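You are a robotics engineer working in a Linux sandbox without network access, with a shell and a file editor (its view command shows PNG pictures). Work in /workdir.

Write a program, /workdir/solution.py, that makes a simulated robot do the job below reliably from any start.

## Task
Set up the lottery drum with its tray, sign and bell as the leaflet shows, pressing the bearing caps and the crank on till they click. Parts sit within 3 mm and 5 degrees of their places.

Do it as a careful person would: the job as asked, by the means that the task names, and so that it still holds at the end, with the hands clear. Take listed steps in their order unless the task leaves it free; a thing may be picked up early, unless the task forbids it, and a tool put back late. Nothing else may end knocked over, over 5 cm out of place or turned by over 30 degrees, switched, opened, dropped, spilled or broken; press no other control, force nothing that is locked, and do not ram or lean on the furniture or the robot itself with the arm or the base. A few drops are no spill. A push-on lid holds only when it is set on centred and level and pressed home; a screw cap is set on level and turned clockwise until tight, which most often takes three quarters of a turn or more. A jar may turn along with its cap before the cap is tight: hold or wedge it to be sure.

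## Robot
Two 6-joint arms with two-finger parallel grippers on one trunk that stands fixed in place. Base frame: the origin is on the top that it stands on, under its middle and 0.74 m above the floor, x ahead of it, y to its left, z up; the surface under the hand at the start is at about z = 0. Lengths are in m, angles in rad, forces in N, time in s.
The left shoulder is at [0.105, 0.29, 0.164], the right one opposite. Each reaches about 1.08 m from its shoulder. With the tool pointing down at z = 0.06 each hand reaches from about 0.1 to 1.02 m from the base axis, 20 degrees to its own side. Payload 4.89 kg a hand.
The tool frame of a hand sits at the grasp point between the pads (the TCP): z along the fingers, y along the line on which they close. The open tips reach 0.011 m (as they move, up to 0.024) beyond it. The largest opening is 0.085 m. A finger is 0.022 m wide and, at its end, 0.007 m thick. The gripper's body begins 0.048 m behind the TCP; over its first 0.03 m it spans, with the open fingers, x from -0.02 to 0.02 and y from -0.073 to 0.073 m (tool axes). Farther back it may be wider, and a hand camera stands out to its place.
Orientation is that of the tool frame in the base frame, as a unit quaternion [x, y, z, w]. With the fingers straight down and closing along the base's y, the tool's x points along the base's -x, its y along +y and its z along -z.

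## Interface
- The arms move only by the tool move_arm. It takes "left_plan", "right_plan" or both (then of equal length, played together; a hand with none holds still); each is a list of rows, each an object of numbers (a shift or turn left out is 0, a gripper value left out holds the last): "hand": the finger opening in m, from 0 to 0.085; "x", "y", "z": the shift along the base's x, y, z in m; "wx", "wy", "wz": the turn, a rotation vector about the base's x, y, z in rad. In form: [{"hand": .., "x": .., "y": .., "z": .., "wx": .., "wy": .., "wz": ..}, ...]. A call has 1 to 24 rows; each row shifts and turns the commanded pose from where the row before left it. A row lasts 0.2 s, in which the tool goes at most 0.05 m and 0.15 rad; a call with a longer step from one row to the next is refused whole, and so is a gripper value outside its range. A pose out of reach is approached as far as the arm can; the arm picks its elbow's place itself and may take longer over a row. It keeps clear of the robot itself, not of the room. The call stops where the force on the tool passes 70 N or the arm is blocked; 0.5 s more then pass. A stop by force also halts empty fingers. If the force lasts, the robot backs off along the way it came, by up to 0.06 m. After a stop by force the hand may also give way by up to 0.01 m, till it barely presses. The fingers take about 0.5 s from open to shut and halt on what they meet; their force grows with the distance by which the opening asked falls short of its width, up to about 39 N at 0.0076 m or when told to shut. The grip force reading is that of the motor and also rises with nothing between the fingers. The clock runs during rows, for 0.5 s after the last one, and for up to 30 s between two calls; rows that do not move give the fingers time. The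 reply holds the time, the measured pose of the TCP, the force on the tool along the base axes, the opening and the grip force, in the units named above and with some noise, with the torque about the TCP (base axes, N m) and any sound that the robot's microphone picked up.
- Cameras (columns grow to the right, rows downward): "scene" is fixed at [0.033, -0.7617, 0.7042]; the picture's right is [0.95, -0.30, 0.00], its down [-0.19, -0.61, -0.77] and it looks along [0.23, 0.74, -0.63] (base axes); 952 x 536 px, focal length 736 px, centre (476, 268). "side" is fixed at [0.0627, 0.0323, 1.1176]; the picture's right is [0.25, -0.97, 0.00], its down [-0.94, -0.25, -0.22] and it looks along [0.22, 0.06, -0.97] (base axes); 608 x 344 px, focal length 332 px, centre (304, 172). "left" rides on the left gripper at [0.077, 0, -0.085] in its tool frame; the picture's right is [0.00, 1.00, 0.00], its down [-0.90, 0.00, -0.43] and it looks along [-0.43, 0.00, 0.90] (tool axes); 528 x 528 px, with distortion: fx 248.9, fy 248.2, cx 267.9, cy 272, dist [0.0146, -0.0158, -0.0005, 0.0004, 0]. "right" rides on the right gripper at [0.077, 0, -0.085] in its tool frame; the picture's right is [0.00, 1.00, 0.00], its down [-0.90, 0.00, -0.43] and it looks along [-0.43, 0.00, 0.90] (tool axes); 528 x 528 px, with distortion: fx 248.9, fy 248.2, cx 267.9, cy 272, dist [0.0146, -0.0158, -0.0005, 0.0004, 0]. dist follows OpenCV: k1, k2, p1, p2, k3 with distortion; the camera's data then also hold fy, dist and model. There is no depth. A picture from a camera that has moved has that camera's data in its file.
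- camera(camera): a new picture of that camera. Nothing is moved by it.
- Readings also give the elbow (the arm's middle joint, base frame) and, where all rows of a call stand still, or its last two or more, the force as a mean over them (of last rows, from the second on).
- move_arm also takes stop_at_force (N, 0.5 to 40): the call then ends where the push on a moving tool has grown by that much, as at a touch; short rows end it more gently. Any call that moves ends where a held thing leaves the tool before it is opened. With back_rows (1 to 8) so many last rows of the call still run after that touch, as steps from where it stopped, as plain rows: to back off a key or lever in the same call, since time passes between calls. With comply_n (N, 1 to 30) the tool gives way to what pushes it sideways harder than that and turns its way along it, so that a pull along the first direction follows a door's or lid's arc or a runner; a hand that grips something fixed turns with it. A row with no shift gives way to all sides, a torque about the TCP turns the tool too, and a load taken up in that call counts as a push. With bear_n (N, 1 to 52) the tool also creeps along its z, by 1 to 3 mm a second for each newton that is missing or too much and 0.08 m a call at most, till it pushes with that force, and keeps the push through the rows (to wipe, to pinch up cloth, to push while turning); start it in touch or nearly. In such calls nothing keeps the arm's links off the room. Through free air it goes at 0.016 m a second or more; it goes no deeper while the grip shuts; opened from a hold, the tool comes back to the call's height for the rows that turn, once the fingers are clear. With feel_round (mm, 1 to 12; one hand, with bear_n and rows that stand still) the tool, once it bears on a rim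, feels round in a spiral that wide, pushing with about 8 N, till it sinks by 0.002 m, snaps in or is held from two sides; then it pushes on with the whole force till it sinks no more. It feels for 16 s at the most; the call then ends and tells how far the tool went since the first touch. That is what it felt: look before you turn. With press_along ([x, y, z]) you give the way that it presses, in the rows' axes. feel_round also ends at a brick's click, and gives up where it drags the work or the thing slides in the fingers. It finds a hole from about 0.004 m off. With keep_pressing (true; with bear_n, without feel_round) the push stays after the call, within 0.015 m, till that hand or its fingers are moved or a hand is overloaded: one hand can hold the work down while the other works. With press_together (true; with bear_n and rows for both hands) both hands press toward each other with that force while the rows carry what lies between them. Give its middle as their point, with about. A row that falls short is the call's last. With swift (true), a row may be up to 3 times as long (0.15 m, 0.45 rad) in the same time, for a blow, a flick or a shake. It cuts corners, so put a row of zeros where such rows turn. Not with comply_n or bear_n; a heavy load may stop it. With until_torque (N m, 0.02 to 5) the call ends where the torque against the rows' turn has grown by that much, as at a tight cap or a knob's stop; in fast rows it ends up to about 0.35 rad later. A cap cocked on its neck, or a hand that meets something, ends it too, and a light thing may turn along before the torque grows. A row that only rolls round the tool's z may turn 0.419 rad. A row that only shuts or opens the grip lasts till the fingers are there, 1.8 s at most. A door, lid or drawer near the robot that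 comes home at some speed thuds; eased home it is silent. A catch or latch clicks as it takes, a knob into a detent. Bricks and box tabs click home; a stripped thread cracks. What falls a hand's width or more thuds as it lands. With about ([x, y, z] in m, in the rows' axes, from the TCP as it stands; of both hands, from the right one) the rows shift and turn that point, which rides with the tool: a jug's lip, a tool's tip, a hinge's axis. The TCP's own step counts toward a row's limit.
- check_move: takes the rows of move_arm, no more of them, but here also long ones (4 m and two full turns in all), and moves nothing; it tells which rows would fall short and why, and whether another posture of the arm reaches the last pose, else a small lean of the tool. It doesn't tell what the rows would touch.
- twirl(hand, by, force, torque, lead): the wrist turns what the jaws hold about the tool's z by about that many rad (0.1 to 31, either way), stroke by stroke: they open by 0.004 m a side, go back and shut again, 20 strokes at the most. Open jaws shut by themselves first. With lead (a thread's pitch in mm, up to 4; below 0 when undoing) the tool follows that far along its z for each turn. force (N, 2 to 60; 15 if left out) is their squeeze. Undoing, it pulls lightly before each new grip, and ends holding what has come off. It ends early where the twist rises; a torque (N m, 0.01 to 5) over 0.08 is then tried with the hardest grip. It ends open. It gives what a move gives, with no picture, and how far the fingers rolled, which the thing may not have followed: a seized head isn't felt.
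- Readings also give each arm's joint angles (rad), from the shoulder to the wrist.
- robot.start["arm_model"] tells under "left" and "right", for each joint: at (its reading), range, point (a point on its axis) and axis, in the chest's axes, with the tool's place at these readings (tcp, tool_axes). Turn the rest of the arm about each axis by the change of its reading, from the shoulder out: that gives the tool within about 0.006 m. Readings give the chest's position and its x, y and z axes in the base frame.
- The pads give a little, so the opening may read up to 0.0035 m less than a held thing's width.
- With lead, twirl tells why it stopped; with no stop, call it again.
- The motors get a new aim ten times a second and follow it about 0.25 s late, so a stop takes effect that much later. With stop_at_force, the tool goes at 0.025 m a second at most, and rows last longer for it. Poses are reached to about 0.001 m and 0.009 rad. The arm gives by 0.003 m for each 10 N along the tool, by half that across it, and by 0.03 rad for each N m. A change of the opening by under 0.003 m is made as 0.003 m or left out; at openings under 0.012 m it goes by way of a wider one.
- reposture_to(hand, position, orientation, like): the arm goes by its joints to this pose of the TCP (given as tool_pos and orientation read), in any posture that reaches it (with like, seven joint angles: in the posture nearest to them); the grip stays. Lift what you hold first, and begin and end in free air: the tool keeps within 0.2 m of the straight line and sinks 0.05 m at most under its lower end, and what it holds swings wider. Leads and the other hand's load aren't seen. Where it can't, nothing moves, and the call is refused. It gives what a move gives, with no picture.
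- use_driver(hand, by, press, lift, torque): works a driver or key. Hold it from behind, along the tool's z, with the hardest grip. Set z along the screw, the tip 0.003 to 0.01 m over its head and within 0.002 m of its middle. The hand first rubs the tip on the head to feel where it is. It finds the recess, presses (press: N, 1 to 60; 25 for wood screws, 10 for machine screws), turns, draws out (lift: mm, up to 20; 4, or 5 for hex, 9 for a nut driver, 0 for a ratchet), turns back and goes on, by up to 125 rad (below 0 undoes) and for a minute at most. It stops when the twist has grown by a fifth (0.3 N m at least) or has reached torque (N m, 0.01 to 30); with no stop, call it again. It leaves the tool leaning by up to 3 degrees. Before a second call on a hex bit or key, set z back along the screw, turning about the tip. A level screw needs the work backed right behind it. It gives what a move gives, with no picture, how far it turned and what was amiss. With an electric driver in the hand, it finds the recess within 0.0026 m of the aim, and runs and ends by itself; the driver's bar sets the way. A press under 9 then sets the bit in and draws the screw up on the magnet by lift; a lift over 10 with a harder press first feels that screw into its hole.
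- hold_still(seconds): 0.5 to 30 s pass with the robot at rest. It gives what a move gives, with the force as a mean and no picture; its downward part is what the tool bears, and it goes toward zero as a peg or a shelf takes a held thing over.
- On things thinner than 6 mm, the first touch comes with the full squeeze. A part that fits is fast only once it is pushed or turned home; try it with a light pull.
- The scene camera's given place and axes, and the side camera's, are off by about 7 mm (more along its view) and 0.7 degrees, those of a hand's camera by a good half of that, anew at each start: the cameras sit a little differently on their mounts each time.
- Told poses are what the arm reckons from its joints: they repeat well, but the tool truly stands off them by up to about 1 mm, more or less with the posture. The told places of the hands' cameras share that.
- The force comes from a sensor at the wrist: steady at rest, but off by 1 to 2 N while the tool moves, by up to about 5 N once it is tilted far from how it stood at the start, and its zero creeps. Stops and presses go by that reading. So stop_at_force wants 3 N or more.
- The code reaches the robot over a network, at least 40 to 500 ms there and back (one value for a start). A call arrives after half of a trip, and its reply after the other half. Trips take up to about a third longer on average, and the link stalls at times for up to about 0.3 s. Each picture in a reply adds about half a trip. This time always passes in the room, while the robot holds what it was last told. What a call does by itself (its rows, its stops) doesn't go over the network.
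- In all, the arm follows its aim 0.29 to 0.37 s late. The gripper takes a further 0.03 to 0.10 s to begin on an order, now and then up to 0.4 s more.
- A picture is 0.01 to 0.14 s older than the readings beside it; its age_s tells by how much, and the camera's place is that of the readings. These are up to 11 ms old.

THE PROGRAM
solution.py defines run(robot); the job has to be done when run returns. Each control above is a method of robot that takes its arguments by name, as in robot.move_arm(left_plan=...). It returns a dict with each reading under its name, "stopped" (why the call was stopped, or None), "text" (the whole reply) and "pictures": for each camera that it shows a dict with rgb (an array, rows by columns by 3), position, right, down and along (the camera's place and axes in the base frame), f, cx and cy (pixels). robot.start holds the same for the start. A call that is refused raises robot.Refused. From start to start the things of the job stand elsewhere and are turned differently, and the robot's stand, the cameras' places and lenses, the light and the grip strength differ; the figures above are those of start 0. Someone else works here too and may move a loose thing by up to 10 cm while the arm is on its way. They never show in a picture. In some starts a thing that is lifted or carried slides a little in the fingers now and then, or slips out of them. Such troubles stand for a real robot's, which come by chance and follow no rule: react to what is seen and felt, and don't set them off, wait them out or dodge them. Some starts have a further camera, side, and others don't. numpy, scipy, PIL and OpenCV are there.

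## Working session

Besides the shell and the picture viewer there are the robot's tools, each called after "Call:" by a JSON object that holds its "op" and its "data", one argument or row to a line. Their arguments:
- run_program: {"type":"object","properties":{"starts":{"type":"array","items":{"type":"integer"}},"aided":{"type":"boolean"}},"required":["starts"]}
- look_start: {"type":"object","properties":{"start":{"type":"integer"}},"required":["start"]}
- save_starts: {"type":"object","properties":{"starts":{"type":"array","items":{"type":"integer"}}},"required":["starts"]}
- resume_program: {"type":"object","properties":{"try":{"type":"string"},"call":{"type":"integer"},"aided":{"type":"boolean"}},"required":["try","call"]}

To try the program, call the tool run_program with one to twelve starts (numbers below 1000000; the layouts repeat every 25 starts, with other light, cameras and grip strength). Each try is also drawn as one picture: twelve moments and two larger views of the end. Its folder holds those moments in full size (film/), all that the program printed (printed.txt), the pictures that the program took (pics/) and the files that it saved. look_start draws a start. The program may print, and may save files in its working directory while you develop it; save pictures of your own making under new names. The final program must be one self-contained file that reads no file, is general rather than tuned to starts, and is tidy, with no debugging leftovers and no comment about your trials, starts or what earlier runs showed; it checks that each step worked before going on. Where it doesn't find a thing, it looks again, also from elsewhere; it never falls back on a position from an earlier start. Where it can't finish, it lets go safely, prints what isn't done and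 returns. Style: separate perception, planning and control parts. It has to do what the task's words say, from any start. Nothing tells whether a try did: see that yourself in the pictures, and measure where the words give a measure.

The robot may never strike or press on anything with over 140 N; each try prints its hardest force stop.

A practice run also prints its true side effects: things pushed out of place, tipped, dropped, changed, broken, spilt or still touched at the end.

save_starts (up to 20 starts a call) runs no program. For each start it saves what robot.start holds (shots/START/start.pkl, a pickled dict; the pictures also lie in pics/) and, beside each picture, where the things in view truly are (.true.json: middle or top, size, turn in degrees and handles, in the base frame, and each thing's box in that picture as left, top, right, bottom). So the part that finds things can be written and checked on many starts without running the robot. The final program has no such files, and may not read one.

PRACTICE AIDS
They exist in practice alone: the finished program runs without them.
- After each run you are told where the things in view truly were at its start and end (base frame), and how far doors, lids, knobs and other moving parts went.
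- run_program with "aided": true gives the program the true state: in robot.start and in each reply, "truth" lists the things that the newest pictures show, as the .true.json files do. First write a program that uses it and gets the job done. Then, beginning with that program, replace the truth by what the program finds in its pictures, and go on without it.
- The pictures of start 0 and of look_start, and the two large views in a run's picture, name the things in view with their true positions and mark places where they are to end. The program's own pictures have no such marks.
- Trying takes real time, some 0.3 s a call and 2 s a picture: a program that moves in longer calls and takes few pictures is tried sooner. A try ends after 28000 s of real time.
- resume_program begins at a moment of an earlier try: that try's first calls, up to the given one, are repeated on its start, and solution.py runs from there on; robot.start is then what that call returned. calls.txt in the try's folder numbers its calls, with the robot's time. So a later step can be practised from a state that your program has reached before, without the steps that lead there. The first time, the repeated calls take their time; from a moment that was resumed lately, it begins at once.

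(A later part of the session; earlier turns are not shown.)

```bash
cd /workdir; cat src/c_robot.py src/d_perception.py
```

```text
# =============================================================================
# The robot: its joints, its links as balls and its gripper as solids
# =============================================================================

HANDS = ("left", "right")
OTHER = {"left": "right", "right": "left"}
MIRROR = {"left": np.array([1.0, -1.0, 1.0, 1.0]), "right": np.ones(4)}
ARM_FOOT = np.array([0.06, -0.42, 0.0])
SHOULDER_HEIGHT, UPPER_ARM, FOREARM, WRIST_LINK, TOOL_LENGTH = 0.164, 0.425, 0.3922, 0.1, 0.242
UPPER_ARM_SIDE, FOREARM_SIDE, WRIST_SIDE = 0.138, 0.007, 0.134
JOINT_LOW = np.array([-2.85, -1.55, 0.25, -1.05, 0.35, -2.92])
JOINT_HIGH = np.array([2.85, 1.85, 2.78, 4.65, 2.79, 2.92])
WIDEST = 0.085
DOWN = np.diag([-1.0, 1.0, -1.0, 1.0])
CAMERA = shift(0.077, 0, -0.085) @ turn(-25.5 * DEG * Y) @ turn(90 * DEG * Z)

# Balls along the arm: from which joint to which, how many, their radius, and how far the robot keeps off them.
LINKS = ((0, 0, 1, 0.08, 0.012), (0, 1, 4, 0.066, 0.022), (1, 2, 3, 0.066, 0.022), (2, 3, 9, 0.056, 0.024),
         (3, 4, 3, 0.066, 0.042), (4, 5, 10, 0.047, 0.016), (5, 6, 4, 0.05, 0.008), (6, 7, 3, 0.05, 0.008),
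         (7, 8, 3, 0.046, 0.008))
LINK_OF_BALL = np.concatenate([[index] * link[2] for index, link in enumerate(LINKS)])
BALL_RADII, BALL_MARGINS = np.array([link[3:] for link in LINKS])[LINK_OF_BALL].T


def mirrored(hand, poses):
    return poses * MIRROR[hand] * MIRROR[hand][:, None]


def forward(hand, joints):
    """The tool's poses and the centres of the arm's balls for rows of joint angles."""
    pan, lift, bend, pitch, yaw, roll = np.atleast_2d(joints).T[:, :, None]
    ahead, aside = np.cos(pan) * X + np.sin(pan) * Y, np.cos(pan) * Y - np.sin(pan) * X

    def leaning(angle):
        return np.sin(angle) * ahead + np.cos(angle) * Z

    link = leaning(lift + bend + np.pi / 2 - pitch)
    along = np.cos(yaw) * aside + np.sin(yaw) * np.cross(aside, link)
    across = -np.cos(roll) * link - np.sin(roll) * np.cross(along, link)
    chain = np.cumsum(np.broadcast_arrays(
        ARM_FOOT, SHOULDER_HEIGHT * Z, UPPER_ARM_SIDE * aside, UPPER_ARM * leaning(lift),
        (FOREARM_SIDE - UPPER_ARM_SIDE) * aside, FOREARM * leaning(lift + bend),
        (WRIST_SIDE - FOREARM_SIDE) * aside, WRIST_LINK * link, 0.075 * along), axis=0)
    poses = np.tile(np.eye(4), (len(pan), 1, 1))
    poses[:, :3] = np.stack([across, np.cross(along, across), along, chain[7] + TOOL_LENGTH * along], axis=2)
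    balls = [chain[a] + share * (chain[b] - chain[a]) for a, b, count, *_ in LINKS for share in np.linspace(0, 1, count)]
    return mirrored(hand, poses), np.stack(balls, axis=1) * MIRROR[hand][:3]


def joints_for(hand, pose):
    """The elbow-up joint angles for a pose of the tool, or None where it is out of reach."""
    pose = mirrored(hand, pose)
    along = pose[:3, 2]
    wrist = pose[:3, 3] - TOOL_LENGTH * along - ARM_FOOT - SHOULDER_HEIGHT * Z
    reach = np.hypot(*wrist[:2])
    if reach < WRIST_SIDE + 0.02:
        return None
    pan = np.arctan2(wrist[1], wrist[0]) - np.arcsin(WRIST_SIDE / reach)
    ahead, aside = np.array([np.cos(pan), np.sin(pan), 0]), np.array([-np.sin(pan), np.cos(pan), 0])
    link = unit(np.cross(along, aside))
    out, up = (wrist - WRIST_LINK * link) @ np.c_[ahead, Z]
    cosine = (out ** 2 + up ** 2 - UPPER_ARM ** 2 - FOREARM ** 2) / (2 * UPPER_ARM * FOREARM)
    if abs(cosine) > 1:
        return None
    bend = np.arccos(cosine)
    lift = np.arctan2(out, up) - np.arctan2(FOREARM * np.sin(bend), UPPER_ARM + FOREARM * cosine)
    pitch = 1.8 + wrap(lift + bend + np.pi / 2 - np.arctan2(link @ ahead, link[2]) - 1.8)
    roll = np.arctan2(-np.cross(along, link) @ pose[:3, 0], -link @ pose[:3, 0])
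    joints = np.array([pan, lift, bend, pitch, np.arccos(np.clip(along @ aside, -1, 1)), roll])
    return joints if np.all((joints > JOINT_LOW) & (joints < JOINT_HIGH)) else None


def fingertip(opening):
    """How far the fingertips reach beyond the TCP."""
    return 57.15 * MM * np.sqrt(1 - (opening / 2 / (57.15 * MM) - 0.1045) ** 2) - 32.6 * MM


@functools.lru_cache(maxsize=None)
def _gripper(opening):
    half, tip = opening / 2, fingertip(opening * MM) / MM
    widest = 61 + 12 * opening / 85
    pieces = (([(half, tip), (half + 7, tip), (half + 13, tip - 9), (half + 13, tip - 42), (half, tip - 42)], 11.2),
              ([(half + 2, tip - 38), (half + 14, tip - 38), (half + 31, tip - 44), (half + 31, tip - 58),
                (half + 2, tip - 58)], 16),
              ([(half + 2, tip - 48), (half + 31, tip - 48), (widest, -62), (widest, -92), (12, -92), (8, -75)], 20))
    solids = [Solid(np.array([(x, side * y, z) for y, z in points for x in (-depth, depth)]) * MM)
              for points, depth in pieces for side in (-1, 1)]
    palm = [(i * x, j * y, z) for x, y, z in ((15, 26, -48), (21, 42, -72), (26, 42, -100)) for i in (-1, 1) for j in (-1, 1)]
    solids += [Solid(np.array(palm) * MM), turned([(-170, 40), (-98, 40)], None, sides=12),
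               box((-53, -28), (-18, 18), (-121, -83)), box((35, 99), (-18, 18), (-122, -86))]
    return Shape(solids, spacing=8 * MM)


def gripper(opening):
    return _gripper(int(round(opening / MM)))


MAST = Shape(
    [turned([(0, 52), (52, 52)], None, sides=12), turned([(52, 25), (90, 25)], None, sides=12),
     box((-118, 77), (-42, 42), (86, 107)),
     Solid(place(shift(0.01, 0, 0.1) @ turn(-16 * DEG * Y), turned([(0, 23), (1000, 23)], None, sides=12).corners))],
    spacing=20 * MM)
ARM_FEET = Shape([turned([(0, 76), (230, 76)], None, centre=ARM_FOOT * MIRROR[hand][:3] / MM, sides=12) for hand in HANDS],
                 spacing=20 * MM)

# =============================================================================
# Perception
# =============================================================================

# Ranges of redness, yellowness and log brightness, all relative to the table's top.
COLOURS = {
    "black": ((-0.18, 0.08), (-0.24, 0.09), (-9.0, -0.58)),
    "brown": ((0.09, 0.30), (0.02, 0.24), (-2.1, -0.4)),
    "wood": ((0.035, 0.15), (0.085, 0.33), (-1.35, 0.25)),
    "gold": ((0.03, 0.18), (0.20, 0.50), (-1.6, 0.25)),
    "red": ((0.21, 1.00), (-0.10, 0.14), (-2.0, 0.0)),
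    "rack": ((0.005, 0.135), (0.01, 0.19), (-2.3, -0.7)),
    "card": ((0.02, 0.145), (0.02, 0.30), (-1.2, 0.15)),
    "handle": ((0.05, 0.30), (-0.02, 0.22), (-2.9, -0.8)),
}
SOFTNESS = (0.012, 0.012, 0.12)


def _tones(light):
    """Redness, yellowness and log brightness of each pixel, taking the bright grey in the picture as white."""
    samples = light[::4, ::4].reshape(-1, 3) + 1e-4
    logs = np.log(samples)
    casts, cast = logs[:, ::2] - logs[:, 1:2], np.zeros(2)
    bright = logs[:, 1] > np.percentile(logs[:, 1], 55)
    for radius in (0.6, 0.4, 0.2, 0.15):
        offset = np.linalg.norm(casts - cast, axis=1)
        grey = bright & (offset <= max(radius, np.percentile(offset[bright], 3)))
        cast = np.median(casts[grey], axis=0)
    levels = (cv2.GaussianBlur(light, (0, 0), 0.6) / np.median(samples[grey], axis=0)) ** (1 / 2.2) + 0.04
    total = levels.sum(axis=2)
    return np.dstack([(levels[..., 0] - levels[..., 1]) / total, (levels[..., 1] - levels[..., 2]) / total, np.log(total / 3)])


class View:
    """One picture of a hand's camera, with what the robot itself hides in it."""

    def __init__(self, picture, tool, mount, bodies, balls):
        axes = Rotation.from_matrix(np.c_[picture["right"], picture["down"], picture["along"]]).as_matrix()
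        self.told, self.tool, self.mount = frame(axes, picture["position"]), tool, mount
        self.focal = np.array([picture["f"], picture.get("fy", picture["f"])])
        self.middle = np.array([picture["cx"], picture["cy"]])
        self.lens = np.array(picture.get("dist", np.zeros(5)), float)
        self.light = (picture["rgb"].astype(np.float32) / 255) ** 2.2
        self.tones = _tones(self.light)
        self.size = np.array(self.light.shape[1::-1])
        self.bodies, self.balls = bodies, balls
        self._maps, self._blocked = {}, None

    @property
    def pose(self):
        return self.told @ self.mount

    @property
    def eye(self):
        return self.pose[:3, 3]

    def project(self, points):
        """Pixels of points; those that the lens does not take in land far outside."""
        local = place(inverse(self.pose), points)
        flat = np.clip(local[..., :2] / np.maximum(local[..., 2:], 1e-4), -1.6, 1.6)
        x, y = flat[..., 0], flat[..., 1]
        k1, k2, p1, p2, _ = self.lens
        square = np.minimum(x * x + y * y, 2.4)
        bent = flat * (1 + square * (k1 + square * k2))[..., None]
        bent += np.stack([2 * p1 * x * y + p2 * (square + 2 * x * x), p1 * (square + 2 * y * y) + 2 * p2 * x * y], axis=-1)
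        return bent * self.focal + self.middle

    def colour(self, name):
        """How well each pixel matches a colour, from 0 to 1."""
        if name not in self._maps:
            low, high = np.array(COLOURS[name], np.float32).T
            inside = np.minimum(self.tones - low, high - self.tones) / np.array(SOFTNESS, np.float32)
            self._maps[name] = np.clip(0.5 + 0.35 * inside.min(axis=2), 0, 1)
        return self._maps[name]

    def read(self, image, pixels):
        column, row = np.moveaxis(np.clip(np.rint(pixels), 0, self.size - 1).astype(int), -1, 0)
        return image[row, column]

    def framed(self, pixels):
        return np.all((pixels > 4) & (pixels < self.size - 5), axis=-1)

    def behind_robot(self, points):
        """Which points have a part of the robot between them and the camera."""
        eye, sights = self.eye, points - self.eye
        hidden = np.zeros(len(points), bool)
        for shape, pose in self.bodies:
            into = inverse(pose)
            hidden |= shape.hides(place(into, points), place(into, eye))
        centres, radii = self.balls
        shares = np.clip(sights @ (centres - eye).T / (sights ** 2).sum(axis=1)[:, None], 0, 1)
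        return hidden | (np.linalg.norm(eye + shares[..., None] * sights[:, None] - centres, axis=2) < radii).any(axis=1)

    def open(self, pixels):
        """Which pixels show the room, not the robot."""
        if self._blocked is None:
            grid = np.stack(np.meshgrid(*(np.arange(2, size, 6.0) for size in self.size)), axis=-1)
            rays = np.dstack([(grid - self.middle) / self.focal, np.ones(grid.shape[:2])]) @ self.pose[:3, :3].T
            lengths = np.minimum(1.0, (self.eye[2] - 0.01) / np.maximum(-rays[..., 2:], 1e-6))
            hidden = self.behind_robot((self.eye + rays * lengths).reshape(-1, 3)).reshape(grid.shape[:2])
            blocked = cv2.resize(hidden.astype(np.uint8), tuple(self.size), interpolation=cv2.INTER_NEAREST)
            near = cv2.dilate(blocked, np.ones((29, 29), np.uint8)) & (self.colour("black") > 0.5)
            _, labels = cv2.connectedComponents(near | blocked)
            self._blocked = cv2.dilate(np.isin(labels, labels[blocked > 0]).astype(np.uint8), np.ones((7, 7), np.uint8)) > 0
        return self.framed(pixels) & ~self.read(self._blocked, pixels)


def _behind(view, points, others):
    """Which points have one of some things, given as shapes and poses, between them and the camera."""
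    hidden = np.zeros(len(points), bool)
    for shape, pose in others:
        into = inverse(pose)
        hidden |= shape.hides(place(into, points), place(into, view.eye))
    return hidden


def _edges_in(view, shape, pose):
    """The shape's edge points that face the camera: their indices, pixels, outward directions, and which are outline."""
    sights = unit(place(inverse(pose), view.eye) - shape.edge_points)
    front = [(normals * sights).sum(axis=1) > 0.0 for normals in shape.edge_faces]
    rim = front[0] != front[1]
    picked = np.flatnonzero(rim | (front[0] & ~shape.edge_rounded))
    local = shape.edge_points[picked]
    outward = shape.edge_faces[0][picked] + shape.edge_faces[1][picked]
    pixels, along, out = view.project(place(pose, local + MM * np.array([0 * local, shape.edge_ways[picked], outward])))
    across = unit(along - pixels)[:, ::-1] * (1, -1)
    across *= np.where((across * (out - pixels)).sum(axis=1) < 0, -1, 1)[:, None]
    return picked, pixels, across, rim[picked]


class Edges:
    """The edge points of a shape that a view shows, each with the steps in brightness found across it."""

    def __init__(self, view, shape, pose, others, reach, held=False):
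        picked, pixels, across, rim = _edges_in(view, shape, pose)
        points = place(pose, shape.edge_points[picked])
        seen = view.framed(pixels) & ~shape.hides(shape.edge_points[picked], place(inverse(pose), view.eye))
        picked, pixels, across, rim, points = (a[seen] for a in (picked, pixels, across, rim, points))
        side = (across @ view.pose[:3, :2].T) * np.linalg.norm(points - view.eye, axis=1)[:, None] * 2.5 / view.focal[0]
        beside = np.vstack([points - side, points + side])
        hidden = _behind(view, beside, others) | (view.behind_robot(beside) if held else ~view.open(view.project(beside)))
        seen = ~hidden.reshape(2, -1).any(axis=0)
        picked, pixels, across, rim = (a[seen] for a in (picked, pixels, across, rim))

        offsets = pixels[None] - pixels[:, None]
        apart = np.abs(np.einsum("ijk,ik->ij", offsets, across))
        aside = np.abs(np.einsum("ijk,ik->ij", offsets, across[:, ::-1] * (1, -1)))
        crowded = (apart > 0.7) & (apart < 3.0) & (aside < 4) & (np.abs(across @ across.T) > 0.93)
        kept = rim | ~(crowded & rim).any(axis=1)
        self.view, self.local, self.groups = view, shape.edge_points[picked[kept]], shape.edge_colours[picked[kept]]
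        self.pixels, self.across, self.rim = pixels[kept], across[kept], rim[kept]
        self.weights = np.where(self.rim, 1.0, 0.6) * np.where((crowded & kept).any(axis=1)[kept], 0.3, 1.0)
        self.steps, self.strengths = self._scan(reach) if kept.any() else np.zeros((2, 0, 3))

    def _scan(self, reach):
        """The three strongest steps across each edge point: how far out they lie and how strong they are."""
        places = np.arange(-reach - 1.5, reach + 1.6, 0.5)
        lines = self.pixels[:, None] + places[:, None] * self.across[:, None]
        profile = 0
        for aside in (-1.5, -0.5, 0.5, 1.5):
            spots = (lines + aside * (self.across[:, ::-1] * (1, -1))[:, None]).astype(np.float32)
            profile = profile + cv2.remap(self.view.light, spots[..., 0], spots[..., 1], cv2.INTER_CUBIC) / 4
        slope = np.linalg.norm(profile[:, 4:] - profile[:, :-4], axis=2)
        level = np.linalg.norm(profile[:, 4:] + profile[:, :-4], axis=2)[:, 1:-1] + 0.03
        before, here, after = slope[:, :-2], slope[:, 1:-1], slope[:, 2:]
        strength = np.where((here > before) & (here >= after), here / level, 0.0)
        spot = places[3:-3] + 0.25 * (before - after) / np.minimum(before - 2 * here + after, -1e-9)
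        best = np.argsort(-strength, axis=1)[:, :3]
< truncated lines 275-425 >
...+ 0.6 * shape.radius * np.vstack([np.zeros(3), X, -X, Y, -Y])
    worth = [view.open(view.project(around)).mean() ** 3 / np.linalg.norm(view.eye - point) for view in views]
    return [views[k] for k in np.argsort(worth)[::-1][:count] if worth[k] > 0.1]


def _scored(shape, pose, views, others):
    """Fits a rough pose in the views that show it best.  Gives its likeness and the fitted pose."""
    near = _best_views(views, shape, place(pose, shape.centre), 4)
    pixels = shape.radius * near[0].focal[0] / np.linalg.norm(near[0].eye - pose[:3, 3]) if near else 0
    pose = fit(shape, pose, near, others, reaches=(np.clip(0.2 * pixels, 5, 10), 4, 2.5))
    return likeness(shape, pose, near, others)[0], pose


def polish(shape, pose, views, others):
    """Fits a pose and poses around it, the half-turned one too, for as long as that improves the likeness."""
    best, step = _scored(shape, pose, views, others), max(4 * MM, shape.radius / 11)
    for _ in range(4):
        score, pose = best
        changes = [shift(*step * way) for way in (X, -X, Y, -Y)] + [turn(np.pi * Z, pose[:3, 3])]
        changes += [turn(angle * DEG * Z, place(pose, shape.centre)) for angle in (-9, 9)]
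        best = max([best] + [_scored(shape, change @ pose, views, others) for change in changes], key=first)
        if best[0] < score + 0.02:
            break
    return best


def _refined(shape, guesses, views, others, count):
    """Fits the most promising of some guessed poses.  Gives them best first, each with its likeness."""
    guesses, tried, found = sorted(guesses, key=first, reverse=True), [], []

    def beside(one, other):
        return np.linalg.norm(place(one, shape.centre) - place(other, shape.centre)) < shape.radius

    for contrast, pose in guesses:
        if contrast < max(0.12, 0.4 * guesses[0][0]) or len(tried) >= count:
            break
        close = [old for old in tried if beside(old, pose)]
        if len(close) < max(4, count // 3) and not any(gap(old, pose)[1] < 25 * DEG for old in close):
            tried.append(pose)
            found.append(_scored(shape, pose, views, others))
    found.sort(key=first, reverse=True)
    for index, (score, pose) in enumerate(found):
        if index == 0 or (score > 0.6 * found[0][0] and sum(beside(pose, other) for _, other in found[:index]) < 2):
            found[index] = max(found[index], polish(shape, pose, views, others), key=first)
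    return sorted(found, key=first, reverse=True)


def headings(rests, twins, step=15 * DEG):
    """The poses that look different among some rests, each turned about the vertical step by step."""
    poses, covered = [], np.zeros((0, 9))
    for rest, angle in itertools.product(rests, np.arange(0, 2 * np.pi - step / 2, step)):
        pose = turn(angle * Z) @ rest
        if not np.any(covered @ pose[:3, :3].ravel() > 1 + 2 * np.cos(0.8 * step)):
            poses.append(pose)
            covered = np.vstack([covered] + [(pose @ twin)[:3, :3].ravel() for twin in twins])
    return poses


def search(shape, rests, views, area, others=(), floor=lambda points: 0 * points[..., 0], seeds=8):
    """Likely poses of a shape that lies in an area in one of some rests, best first, each with its likeness."""
    step, middle = max(6 * MM, shape.radius / 6), place(rests[0], shape.centre)
    grid = grid_of(area, step)
    grid[..., 2] = floor(grid)
    shifts = max(3 * MM, shape.radius / 9) * np.array([(i, j, 0) for i in range(-4, 5) for j in range(-4, 5)])
    guesses = []
    for seed in _colourful(shape, middle[2], views, grid, step, others, seeds):
        near = _best_views(views, shape, seed + middle, 3)
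        for rest in rests if near else []:
            contrasts = _contrasts(shape, shift(*seed) @ rest, near, shifts)
            guesses.append((contrasts.max(), shift(*seed + shifts[contrasts.argmax()]) @ rest))
    return _refined(shape, guesses, views, others, seeds + 2 + min(len(rests) // 8, 8))


def _evidence(view, colours, others):
    """For each of some colours, how much each pixel speaks for or against it; those of known look-alikes say nothing."""
    mask = view.open(np.dstack(np.meshgrid(*map(np.arange, view.size)))).astype(np.uint8)
    for corners in [place(pose, solid.corners) for shape, pose in others for solid in shape.solids
                    if solid.colour in colours | {"wood", "card"}]:
        cv2.fillConvexPoly(mask, cv2.convexHull(np.rint(view.project(corners)).astype(np.int32)), 0)
    return {name: (view.colour(name) - 0.35) * cv2.erode(mask, np.ones((3, 3))) for name in colours}


def search_tumbled(shape, views, point, others):
    """Likely poses of a shape that lies any way round near a point, each with its likeness.

    A shrinking flock of poses is jostled to where it covers most of the shape's colours, and then fitted to the edges.
    """
    random, picked = np.random.default_rng(0), np.flatnonzero(np.isin(shape.skin_colours, list(COLOURS)))
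    picked, middle = picked[::max(1, len(picked) // 200)], shape.skin.mean(axis=0)
    names = shape.skin_colours[picked]
    maps = [_evidence(view, set(names), others) for view in views]

    def cover(rotations, centres):
        points = (shape.skin[picked] - middle) @ rotations.transpose(0, 2, 1) + centres[:, None]
        normals, total = shape.skin_normals[picked] @ rotations.transpose(0, 2, 1), 0.0
        for view, evidence in zip(views, maps):
            pixels, facing = view.project(points), np.maximum((normals * unit(view.eye - points)).sum(axis=2), 0)
            for name, image in evidence.items():
                total = total + (view.read(image, pixels[:, names == name]) * facing[:, names == name]).sum(axis=1)
        return total / len(picked) + 10 * np.minimum(points[..., 2].min(axis=1), 0)

    cloud = point + random.uniform(-1, 1, (40000, 3)) * (shape.radius + 0.025)
    cloud = cloud[cloud[:, 2] > 0]
    filled = sum(view.read(np.max(list(evidence.values()), axis=0), view.project(cloud)) for view, evidence in zip(views, maps))
    centres = cloud[np.argsort(-filled)[:400]]
    rotations, centres = Rotation.random(400, random_state=0).as_matrix(), 0.3 * centres + 0.7 * np.median(centres, axis=0)
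    scores = cover(rotations, centres)
    for count, step in zip(np.geomspace(400, 16, 40).astype(int), np.geomspace(0.25, 0.02, 40)):
        kept = []
        for k in np.argsort(-scores):
            if len(kept) < count and not np.any((rotations[kept] * rotations[k]).sum(axis=(1, 2)) > 1 + 2 * np.cos(15 * DEG)):
                kept.append(k)
        parents, jolts = np.resize(kept, 800), random.normal(size=(2, 800, 3)) * step * random.uniform(size=(2, 800, 1))
        jolts[:, :len(kept)] = 0
        rotations, centres = Rotation.from_rotvec(jolts[0]).as_matrix() @ rotations[parents], centres[parents] + jolts[1] * shape.radius
        scores = cover(rotations, centres)
        best = [max(np.flatnonzero(parents == k), key=scores.__getitem__) for k in kept]
        rotations, centres, scores = rotations[best], centres[best], scores[best]

    found = [judged(shape, frame(*guess) @ shift(*-middle), views, others, LEANING) for guess in zip(rotations, centres)]
    flips = [turn(half * np.pi * Y, middle) @ turn(k * 45 * DEG * X, middle) for half in (0, 1) for k in range(8)]
    found += [judged(shape, max(found, key=first)[1] @ flip, views, others, LEANING) for flip in flips]
    return [(score, pose) for score, pose in found if place(pose, shape.corners)[:, 2].min() > -5 * MM]


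def unevenness(patch, pose, views):
    """How much the brightness varies over a flat patch of a shape, in each of the views that shows it squarely."""
    found = []
    for view in views:
        if np.max(patch.normals @ unit(place(inverse(pose), view.eye) - patch.points.mean(axis=0))) > 0.55:
            pixels = view.project(place(pose, patch.points))
            levels = view.read(cv2.GaussianBlur(view.tones[..., 2], (0, 0), 0.8), pixels)
            slope = np.c_[pixels, np.ones(len(pixels))]
            found.append(np.std(levels - slope @ np.linalg.lstsq(slope, levels, rcond=None)[0]))
    return found


def search_leaflet(views):
    """The likeliest pose of the leaflet, which stands beyond the kit and faces the robot, with its likeness."""
    middle = shift(0.6, 0.05)
    shifts, guesses = grid_of(Area(np.eye(4), (0.14, 0.36)), 8 * MM).reshape(-1, 3), []
    for angle in np.arange(-20, 21, 4) * DEG:
        contrasts = _contrasts(LEAFLET, middle @ turn(angle * Z), views, shifts)
        guesses.append((contrasts.max(), shift(*shifts[contrasts.argmax()]) @ middle @ turn(angle * Z)))
    return (_refined(LEAFLET, guesses, views, (), 1) or [(0.0, None)])[0]


def walls_around(leaflet, views):
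    """The planes of the wall behind the leaflet and of the one at the table's left edge, where a dark gap shows it."""
    along, out = np.arange(-0.55, 0.05, 0.015), np.arange(0.45, 0.9, 0.003)
    best, left = 0.1, leaflet @ shift(y=0.52)
    for angle in np.arange(-2, 2.1, 0.5) * DEG:
        axes = leaflet @ turn(angle * Z)
        points = place(axes, along[:, None, None] * X + out[:, None] * Y)
        total, count = 0.0, 0.0
        for view in views:
            pixels = view.project(points)
            level, seen = view.read(view.tones[..., 2], pixels), view.open(pixels)
            seen = seen[:, :-4] & seen[:, 4:]
            total = total + (np.clip(level[:, :-4] - level[:, 4:], -0.1, 0.4) * seen).sum(axis=0)
            count = count + seen.sum(axis=0)
        steps = total / np.maximum(count, len(along) / 2)
        if steps.max() > best:
            best, left = steps.max(), axes @ shift(y=out[steps.argmax() + 2])
    return [-inverse(leaflet @ shift(x=0.09))[0], -inverse(left)[1]]


def search_roll(shape, pose, views, others, span):
    """Turns a shape about its own x axis, by at most a span, to where the pictures show it best."""
    spread = np.array([0.7 * MM, 0.5 * MM, 0.3 * MM, 8 * DEG, 0.2 * DEG, 0.3 * DEG])
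    found = []
    for angle in np.linspace(-span, span, 1 + 2 * int(span / (9 * DEG))):
        rolled = fit(shape, pose @ turn(angle * X), views, others, spread, axes=pose)
        found.append((likeness(shape, rolled, views, others)[0], rolled))
    return max(found, key=first)


def hatch_contrasts(pose, views):
    """For each face of the drum's rim: how much yellower than its borders its middle is seen to be."""
    contrasts = np.zeros(len(DRUM_FACES))
    for (index, face), view in itertools.product(enumerate(pose @ DRUM_FACES), views):
        patches = [view.project(place(face, points)) for points in (HATCH, BESIDE_HATCH, BESIDE_HATCH * (-1, 1, 1))]
        if unit(place(inverse(face), view.eye) - HATCH.mean(axis=0))[2] > 0.3 and view.open(np.vstack(patches)).all():
            middle, *borders = (np.median(view.read(view.tones[..., 1], pixels)) for pixels in patches)
            contrasts[index] = max(contrasts[index], middle - max(borders))
    return contrasts


def between_pads(shape, pose, view):
    """How well a view shows a shape at about a pose between the fingers of its own hand."""
    return likeness(shape, fit(shape, pose, [view], spread=IN_PADS, axes=view.tool, held=True), [view], held=True)[0]


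def slid_in_hand(shape, gripped, views):
    """A held shape's pose in the tool's frame, given where it was gripped and that it may since have slid down."""
    down, slides = unit(-views[-1].tool[2, :3] * (1, 0, 1)), np.arange(-3, 22, 0.5) * MM
    scores = np.zeros(len(slides))
    for view, (index, slide) in itertools.product(views, enumerate(slides)):
        pose = view.tool @ shift(*slide * down) @ gripped
        edges = Edges(view, shape, pose, (), 4.0, held=True)
        if len(edges.local) > 2:
            pixels_per_mm = edges.slopes(pose, view.tool)[:, :3] @ down * MM
            weights = np.minimum(pixels_per_mm ** 2, 1.0) * np.where(edges.rim, 1.0, 0.2)
            scores[index] += edges.match(pose, 2.5)[1] @ weights / (weights.sum() + 2)
    slide = slides[scores.argmax()]
    return shift(*slide * down) @ gripped if slide > 2.4 * MM else gripped


class Scene:
    """Where the things stand.  A part that sits on another moves with it."""

    def __init__(self):
        self.poses, self.holders, self.walls = {}, {}, []
        self.doubtful = set()

    def add(self, name, pose, holder=None):
        self.poses[name], self.holders[name] = pose, holder

    def remove(self, name):
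        del self.poses[name], self.holders[name]

    def group(self, name):
        return [name] + [part for other, holder in self.holders.items() if holder == name for part in self.group(other)]

    def move(self, name, pose):
        change = pose @ inverse(self.poses[name])
        for other in self.group(name):
            self.poses[other] = change @ self.poses[other]

    def whole(self, name):
        """The shape of a thing together with all that sits on it."""
        group, into = self.group(name), inverse(self.poses[name])
        return joined(*[(kind_of(part).shape, into @ self.poses[part]) for part in group]) if group[1:] else kind_of(name).shape

    def floor(self, points):
        """The height of what lies under some points: the table, the base or the rack."""
        height = 0 * points[..., 0]
        for name in {"base", "rack"} & set(self.poses):
            size = KINDS[name].shape.solids[0].corners.max(axis=0)
            height[np.all(np.abs(place(inverse(self.poses[name]), points)[..., :2]) < size[:2], axis=-1)] = size[2]
        return height

    def bodies(self, *left_out):
        return [(kind_of(name).shape, pose) for name, pose in self.poses.items() if name not in left_out]

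    def seat(self, name):
        return self.poses["base"] @ STEPS[name].seat

    def sits(self, name, pose):
        """Whether a part at a pose is down in its seat."""
        relative, axis = inverse(self.seat(name)) @ pose, 0 if name in ("drum", "crank") else 2
        return np.linalg.norm(relative[:3, 3]) < 3.5 * MM and relative[axis, axis] > np.cos(3.5 * DEG)

    def niches(self, name):
        """The free places in the rack and on the base into which a part may have fallen."""
        alike = [other for other in STEPS if kind_of(other) is kind_of(name)]
        poses = [self.seat(other) for other in alike] + [self.poses["rack"] @ RACK_PLACES[other] for other in alike if other in RACK_PLACES]
        return [pose for pose in poses if all(gap(pose, self.poses[other])[0] > 0.01 for other in set(alike) & set(self.poses) - {name})]

    def centre(self, name):
        """Puts a part that has been seen in its seat exactly there; drum and crank keep their turn about the axle."""
        self.move(name, self.seat(name) @ turn((name in ("drum", "crank")) * self.roll_of(name) * X))

    def roll_of(self, name):
        """How far the drum or the crank is turned about the axle from where the leaflet shows it."""
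        relative = inverse(self.seat(name)) @ self.poses[name]
        return np.arctan2(relative[2, 1], relative[1, 1])
```

```bash
cd /workdir; sed -n 160,325p src/d_perception.py
```

```text
        profile = 0
        for aside in (-1.5, -0.5, 0.5, 1.5):
            spots = (lines + aside * (self.across[:, ::-1] * (1, -1))[:, None]).astype(np.float32)
            profile = profile + cv2.remap(self.view.light, spots[..., 0], spots[..., 1], cv2.INTER_CUBIC) / 4
        slope = np.linalg.norm(profile[:, 4:] - profile[:, :-4], axis=2)
        level = np.linalg.norm(profile[:, 4:] + profile[:, :-4], axis=2)[:, 1:-1] + 0.03
        before, here, after = slope[:, :-2], slope[:, 1:-1], slope[:, 2:]
        strength = np.where((here > before) & (here >= after), here / level, 0.0)
        spot = places[3:-3] + 0.25 * (before - after) / np.minimum(before - 2 * here + after, -1e-9)
        best = np.argsort(-strength, axis=1)[:, :3]
        return np.take_along_axis(spot, best, axis=1), np.take_along_axis(strength, best, axis=1)

    def match(self, pose, spread):
        """For the shape at a pose: how far each point is from its likeliest step, and how well that fits."""
        moved = ((self.view.project(place(pose, self.local)) - self.pixels) * self.across).sum(axis=1)
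        misses = self.steps - moved[:, None]
        fits = np.clip((self.strengths - 0.03) / 0.17, 0, 1) / (1 + (misses / spread) ** 2) ** 2
        best, rows = fits.argmax(axis=1), np.arange(len(fits))
        return misses[rows, best], fits[rows, best]

    def slopes(self, pose, axes):
        """How each point moves across its edge with a shift and turn in some axes."""
        points = place(pose, self.local)
        here = self.view.project(points)
        gradient = np.stack([((self.view.project(points + 1e-5 * way) - here) * self.across).sum(axis=1) / 1e-5
                             for way in axes[:3, :3].T], axis=1)
        return np.c_[gradient, np.cross(place(inverse(axes), points), gradient)]


# How far a pose may be off in a fit: its shift, then its turn.
FIXED = 1e-6
LYING = np.array([15 * MM, 15 * MM, FIXED, FIXED, FIXED, 12 * DEG])
SEATED = np.array([1.5 * MM] * 3 + [1.5 * DEG] * 3)
LEANING = np.array([6 * MM] * 3 + [8 * DEG] * 3)
IN_PADS = np.array([2 * MM, FIXED, 5 * MM, FIXED, 3 * DEG, FIXED])
MOUNT_SPREAD = np.array([4 * MM] * 3 + [0.5 * DEG] * 3)


def fit(shape, pose, views, others=(), spread=LYING, axes=None, reaches=(7, 4, 2.5), held=False, calibrate=False):
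    """Moves a shape's pose, within the spread of a shift and turn in some axes, until its edges lie on the pictures'.

    With calibrate, the mount of the views' camera is corrected as well.
    """
    axes = shift(*place(pose, shape.centre)) if axes is None else axes
    count = 12 if calibrate else 6
    prior = np.diag(1 / np.r_[spread, MOUNT_SPREAD][:count] ** 2)
    state, start = np.zeros(count), pose
    for reach in reaches:
        sets = [edges for view in views for edges in [Edges(view, shape, pose, others, reach, held)] if len(edges.local) > 3]
        for width in np.array([0.6, 0.45, 0.35, 0.3]) * reach:
            matrix, vector = prior.copy(), -prior @ state
            for edges in sets:
                misses, fits = edges.match(pose, width)
                slopes = edges.slopes(pose, axes)
                if calibrate:
                    slopes = np.c_[slopes, -edges.slopes(pose, edges.view.pose)]
                weights = fits * edges.weights * min(1.0, 60 / len(fits)) / (0.5 * width) ** 2
                matrix += slopes.T @ (slopes * weights[:, None])
                vector += slopes.T @ (misses * weights)
            step = np.linalg.solve(matrix, vector)
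            state += step
            pose = axes @ twist(state[:6]) @ inverse(axes) @ start
            if calibrate:
                views[0].mount[:] = views[0].mount @ twist(step[6:])
    return pose


def _mean_of_groups(values, groups):
    """A mean in which each group of points counts about the same, and how much there was to go by."""
    parts = [(values[groups == name].mean(), min((groups == name).sum() / 12, 1.0)) for name in set(groups)]
    weight = sum(share for _, share in parts)
    return sum(value * share for value, share in parts) / max(weight, 1e-9), weight


def likeness(shape, pose, views, others=(), held=False):
    """How well pictures show a shape at a pose, from 0 to 1, and the largest share of it that one of them takes in."""
    scores, weights, largest = [], [], 0.0
    for view in views:
        eye = place(inverse(pose), view.eye)
        facing = (shape.skin_normals * unit(eye - shape.skin)).sum(axis=1) > 0.25
        facing &= np.isin(shape.skin_colours, list(COLOURS))
        facing[facing] = ~shape.hides(shape.skin[facing] + 0.1 * MM * shape.skin_normals[facing], eye)
        points, names = place(pose, shape.skin[facing]), shape.skin_colours[facing]
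        pixels = view.project(points)
        seen = (view.framed(pixels) & ~view.behind_robot(points)) if held else view.open(pixels)
        seen[seen] = ~_behind(view, points[seen], others)
        edges = Edges(view, shape, pose, others, 2.5, held) if seen.sum() > 4 else None
        if edges is None or len(edges.local) < 5:
            continue
        matches = np.zeros(len(points))
        for name in set(names):
            matches[names == name] = view.read(view.colour(name), pixels[names == name])
        colour, _ = _mean_of_groups(matches[seen], names[seen])
        counted = edges.rim | (edges.groups == "")
        support, _ = _mean_of_groups(edges.match(pose, 2.0)[1][counted], edges.groups[counted])
        scores.append(np.sqrt((0.1 + 0.9 * colour) * support ** 1.5))
        weights.append(seen.mean() ** 2 / np.linalg.norm(eye - shape.centre))
        largest = max(largest, seen.mean())
    return (np.average(scores, weights=weights) if scores else 0.0), largest


def judged(shape, pose, views, others, spread):
    """Fits a pose that is nearly right.  Gives its likeness and the fitted pose."""
    pose = fit(shape, pose, views, others, spread, reaches=(4, 2.5) if spread is SEATED else (5, 4, 2.5))
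    return likeness(shape, pose, views, others)[0], pose


# A patch of the table: the pose of its middle, and how far it reaches along that pose's x and y.
Area = namedtuple("Area", "middle reach")


def grid_of(area, step):
    xs, ys = (np.arange(-reach, reach + step / 2, step) for reach in area.reach)
    return place(area.middle, xs[:, None, None] * X + ys[:, None] * Y)


def _colourful(shape, height, views, grid, step, others, count):
    """The points of a grid at which the pictures show most of a shape's colours."""
    points, total, weight = grid.reshape(-1, 3) + height * Z, 0.0, 0.15
    for view in views:
        pixels = view.project(points)
        found = np.max([view.read(view.colour(name), pixels) for name in set(shape.skin_colours) & set(COLOURS)], axis=0)
        seen = view.open(pixels)
        seen[seen & (found > 0.1)] = ~_behind(view, points[seen & (found > 0.1)], others)
        total, weight = total + found * seen, weight + seen
    evidence, size = (total / weight).reshape(grid.shape[:2]), 0.45 * shape.radius / step
    evidence = cv2.GaussianBlur(evidence, (0, 0), size) - 0.7 * cv2.GaussianBlur(evidence, (0, 0), 3 * size)
    peaks = (evidence == cv2.dilate(evidence, np.ones((5, 5)))) & (evidence > 0.03)
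    return grid[peaks][np.argsort(-evidence[peaks])[:count]]


def _contrasts(shape, pose, views, shifts):
    """For a pose under each of some shifts: how much more the shape's colours lie within its outline than around it."""
    total, weight = np.zeros(len(shifts)), 0.25
    for view in views:
        facing = (shape.skin_normals * unit(place(inverse(pose), view.eye) - shape.skin)).sum(axis=1) > 0.3
        facing = np.flatnonzero(facing & np.isin(shape.skin_colours, list(COLOURS)))
        facing = facing[::max(1, len(facing) // 120)]
        picked, _, across, rim = _edges_in(view, shape, pose)
        rim = np.flatnonzero(rim & np.isin(shape.edge_colours[picked], list(COLOURS)))
        rim = rim[::max(1, len(rim) // 60)]
        margin = np.clip(0.12 * shape.radius * view.focal[0] / np.linalg.norm(place(pose, shape.centre) - view.eye), 2.5, 9)
        means = []
        for points, out, names in ((shape.skin[facing], 0.0, shape.skin_colours[facing]),
                                   (shape.edge_points[picked[rim]], margin * across[rim], shape.edge_colours[picked[rim]])):
            spots, found, counted = view.project(place(pose, points) + shifts[:, None]) + out, 0.0, 1e-6
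            seen = view.open(spots)
            for name in set(names):
                own = names == name
                share = 1 / np.sqrt(own.sum())
                found = found + share * (view.read(view.colour(name), spots[:, own]) * seen[:, own]).sum(axis=1)
                counted = counted + share * seen[:, own].sum(axis=1)
            means.append((found / counted, seen.mean(axis=1) if len(names) else 0.0))
        total += (means[0][0] - 0.8 * means[1][0]) * means[0][1] ** 2
        weight += means[0][1] ** 2
    return total / weight


def _best_views(views, shape, point, count):
    """The views that take in most of a shape at a point, from nearest."""
    around = point + 0.6 * shape.radius * np.vstack([np.zeros(3), X, -X, Y, -Y])
    worth = [view.open(view.project(around)).mean() ** 3 / np.linalg.norm(view.eye - point) for view in views]
    return [views[k] for k in np.argsort(worth)[::-1][:count] if worth[k] > 0.1]


def _scored(shape, pose, views, others):
```

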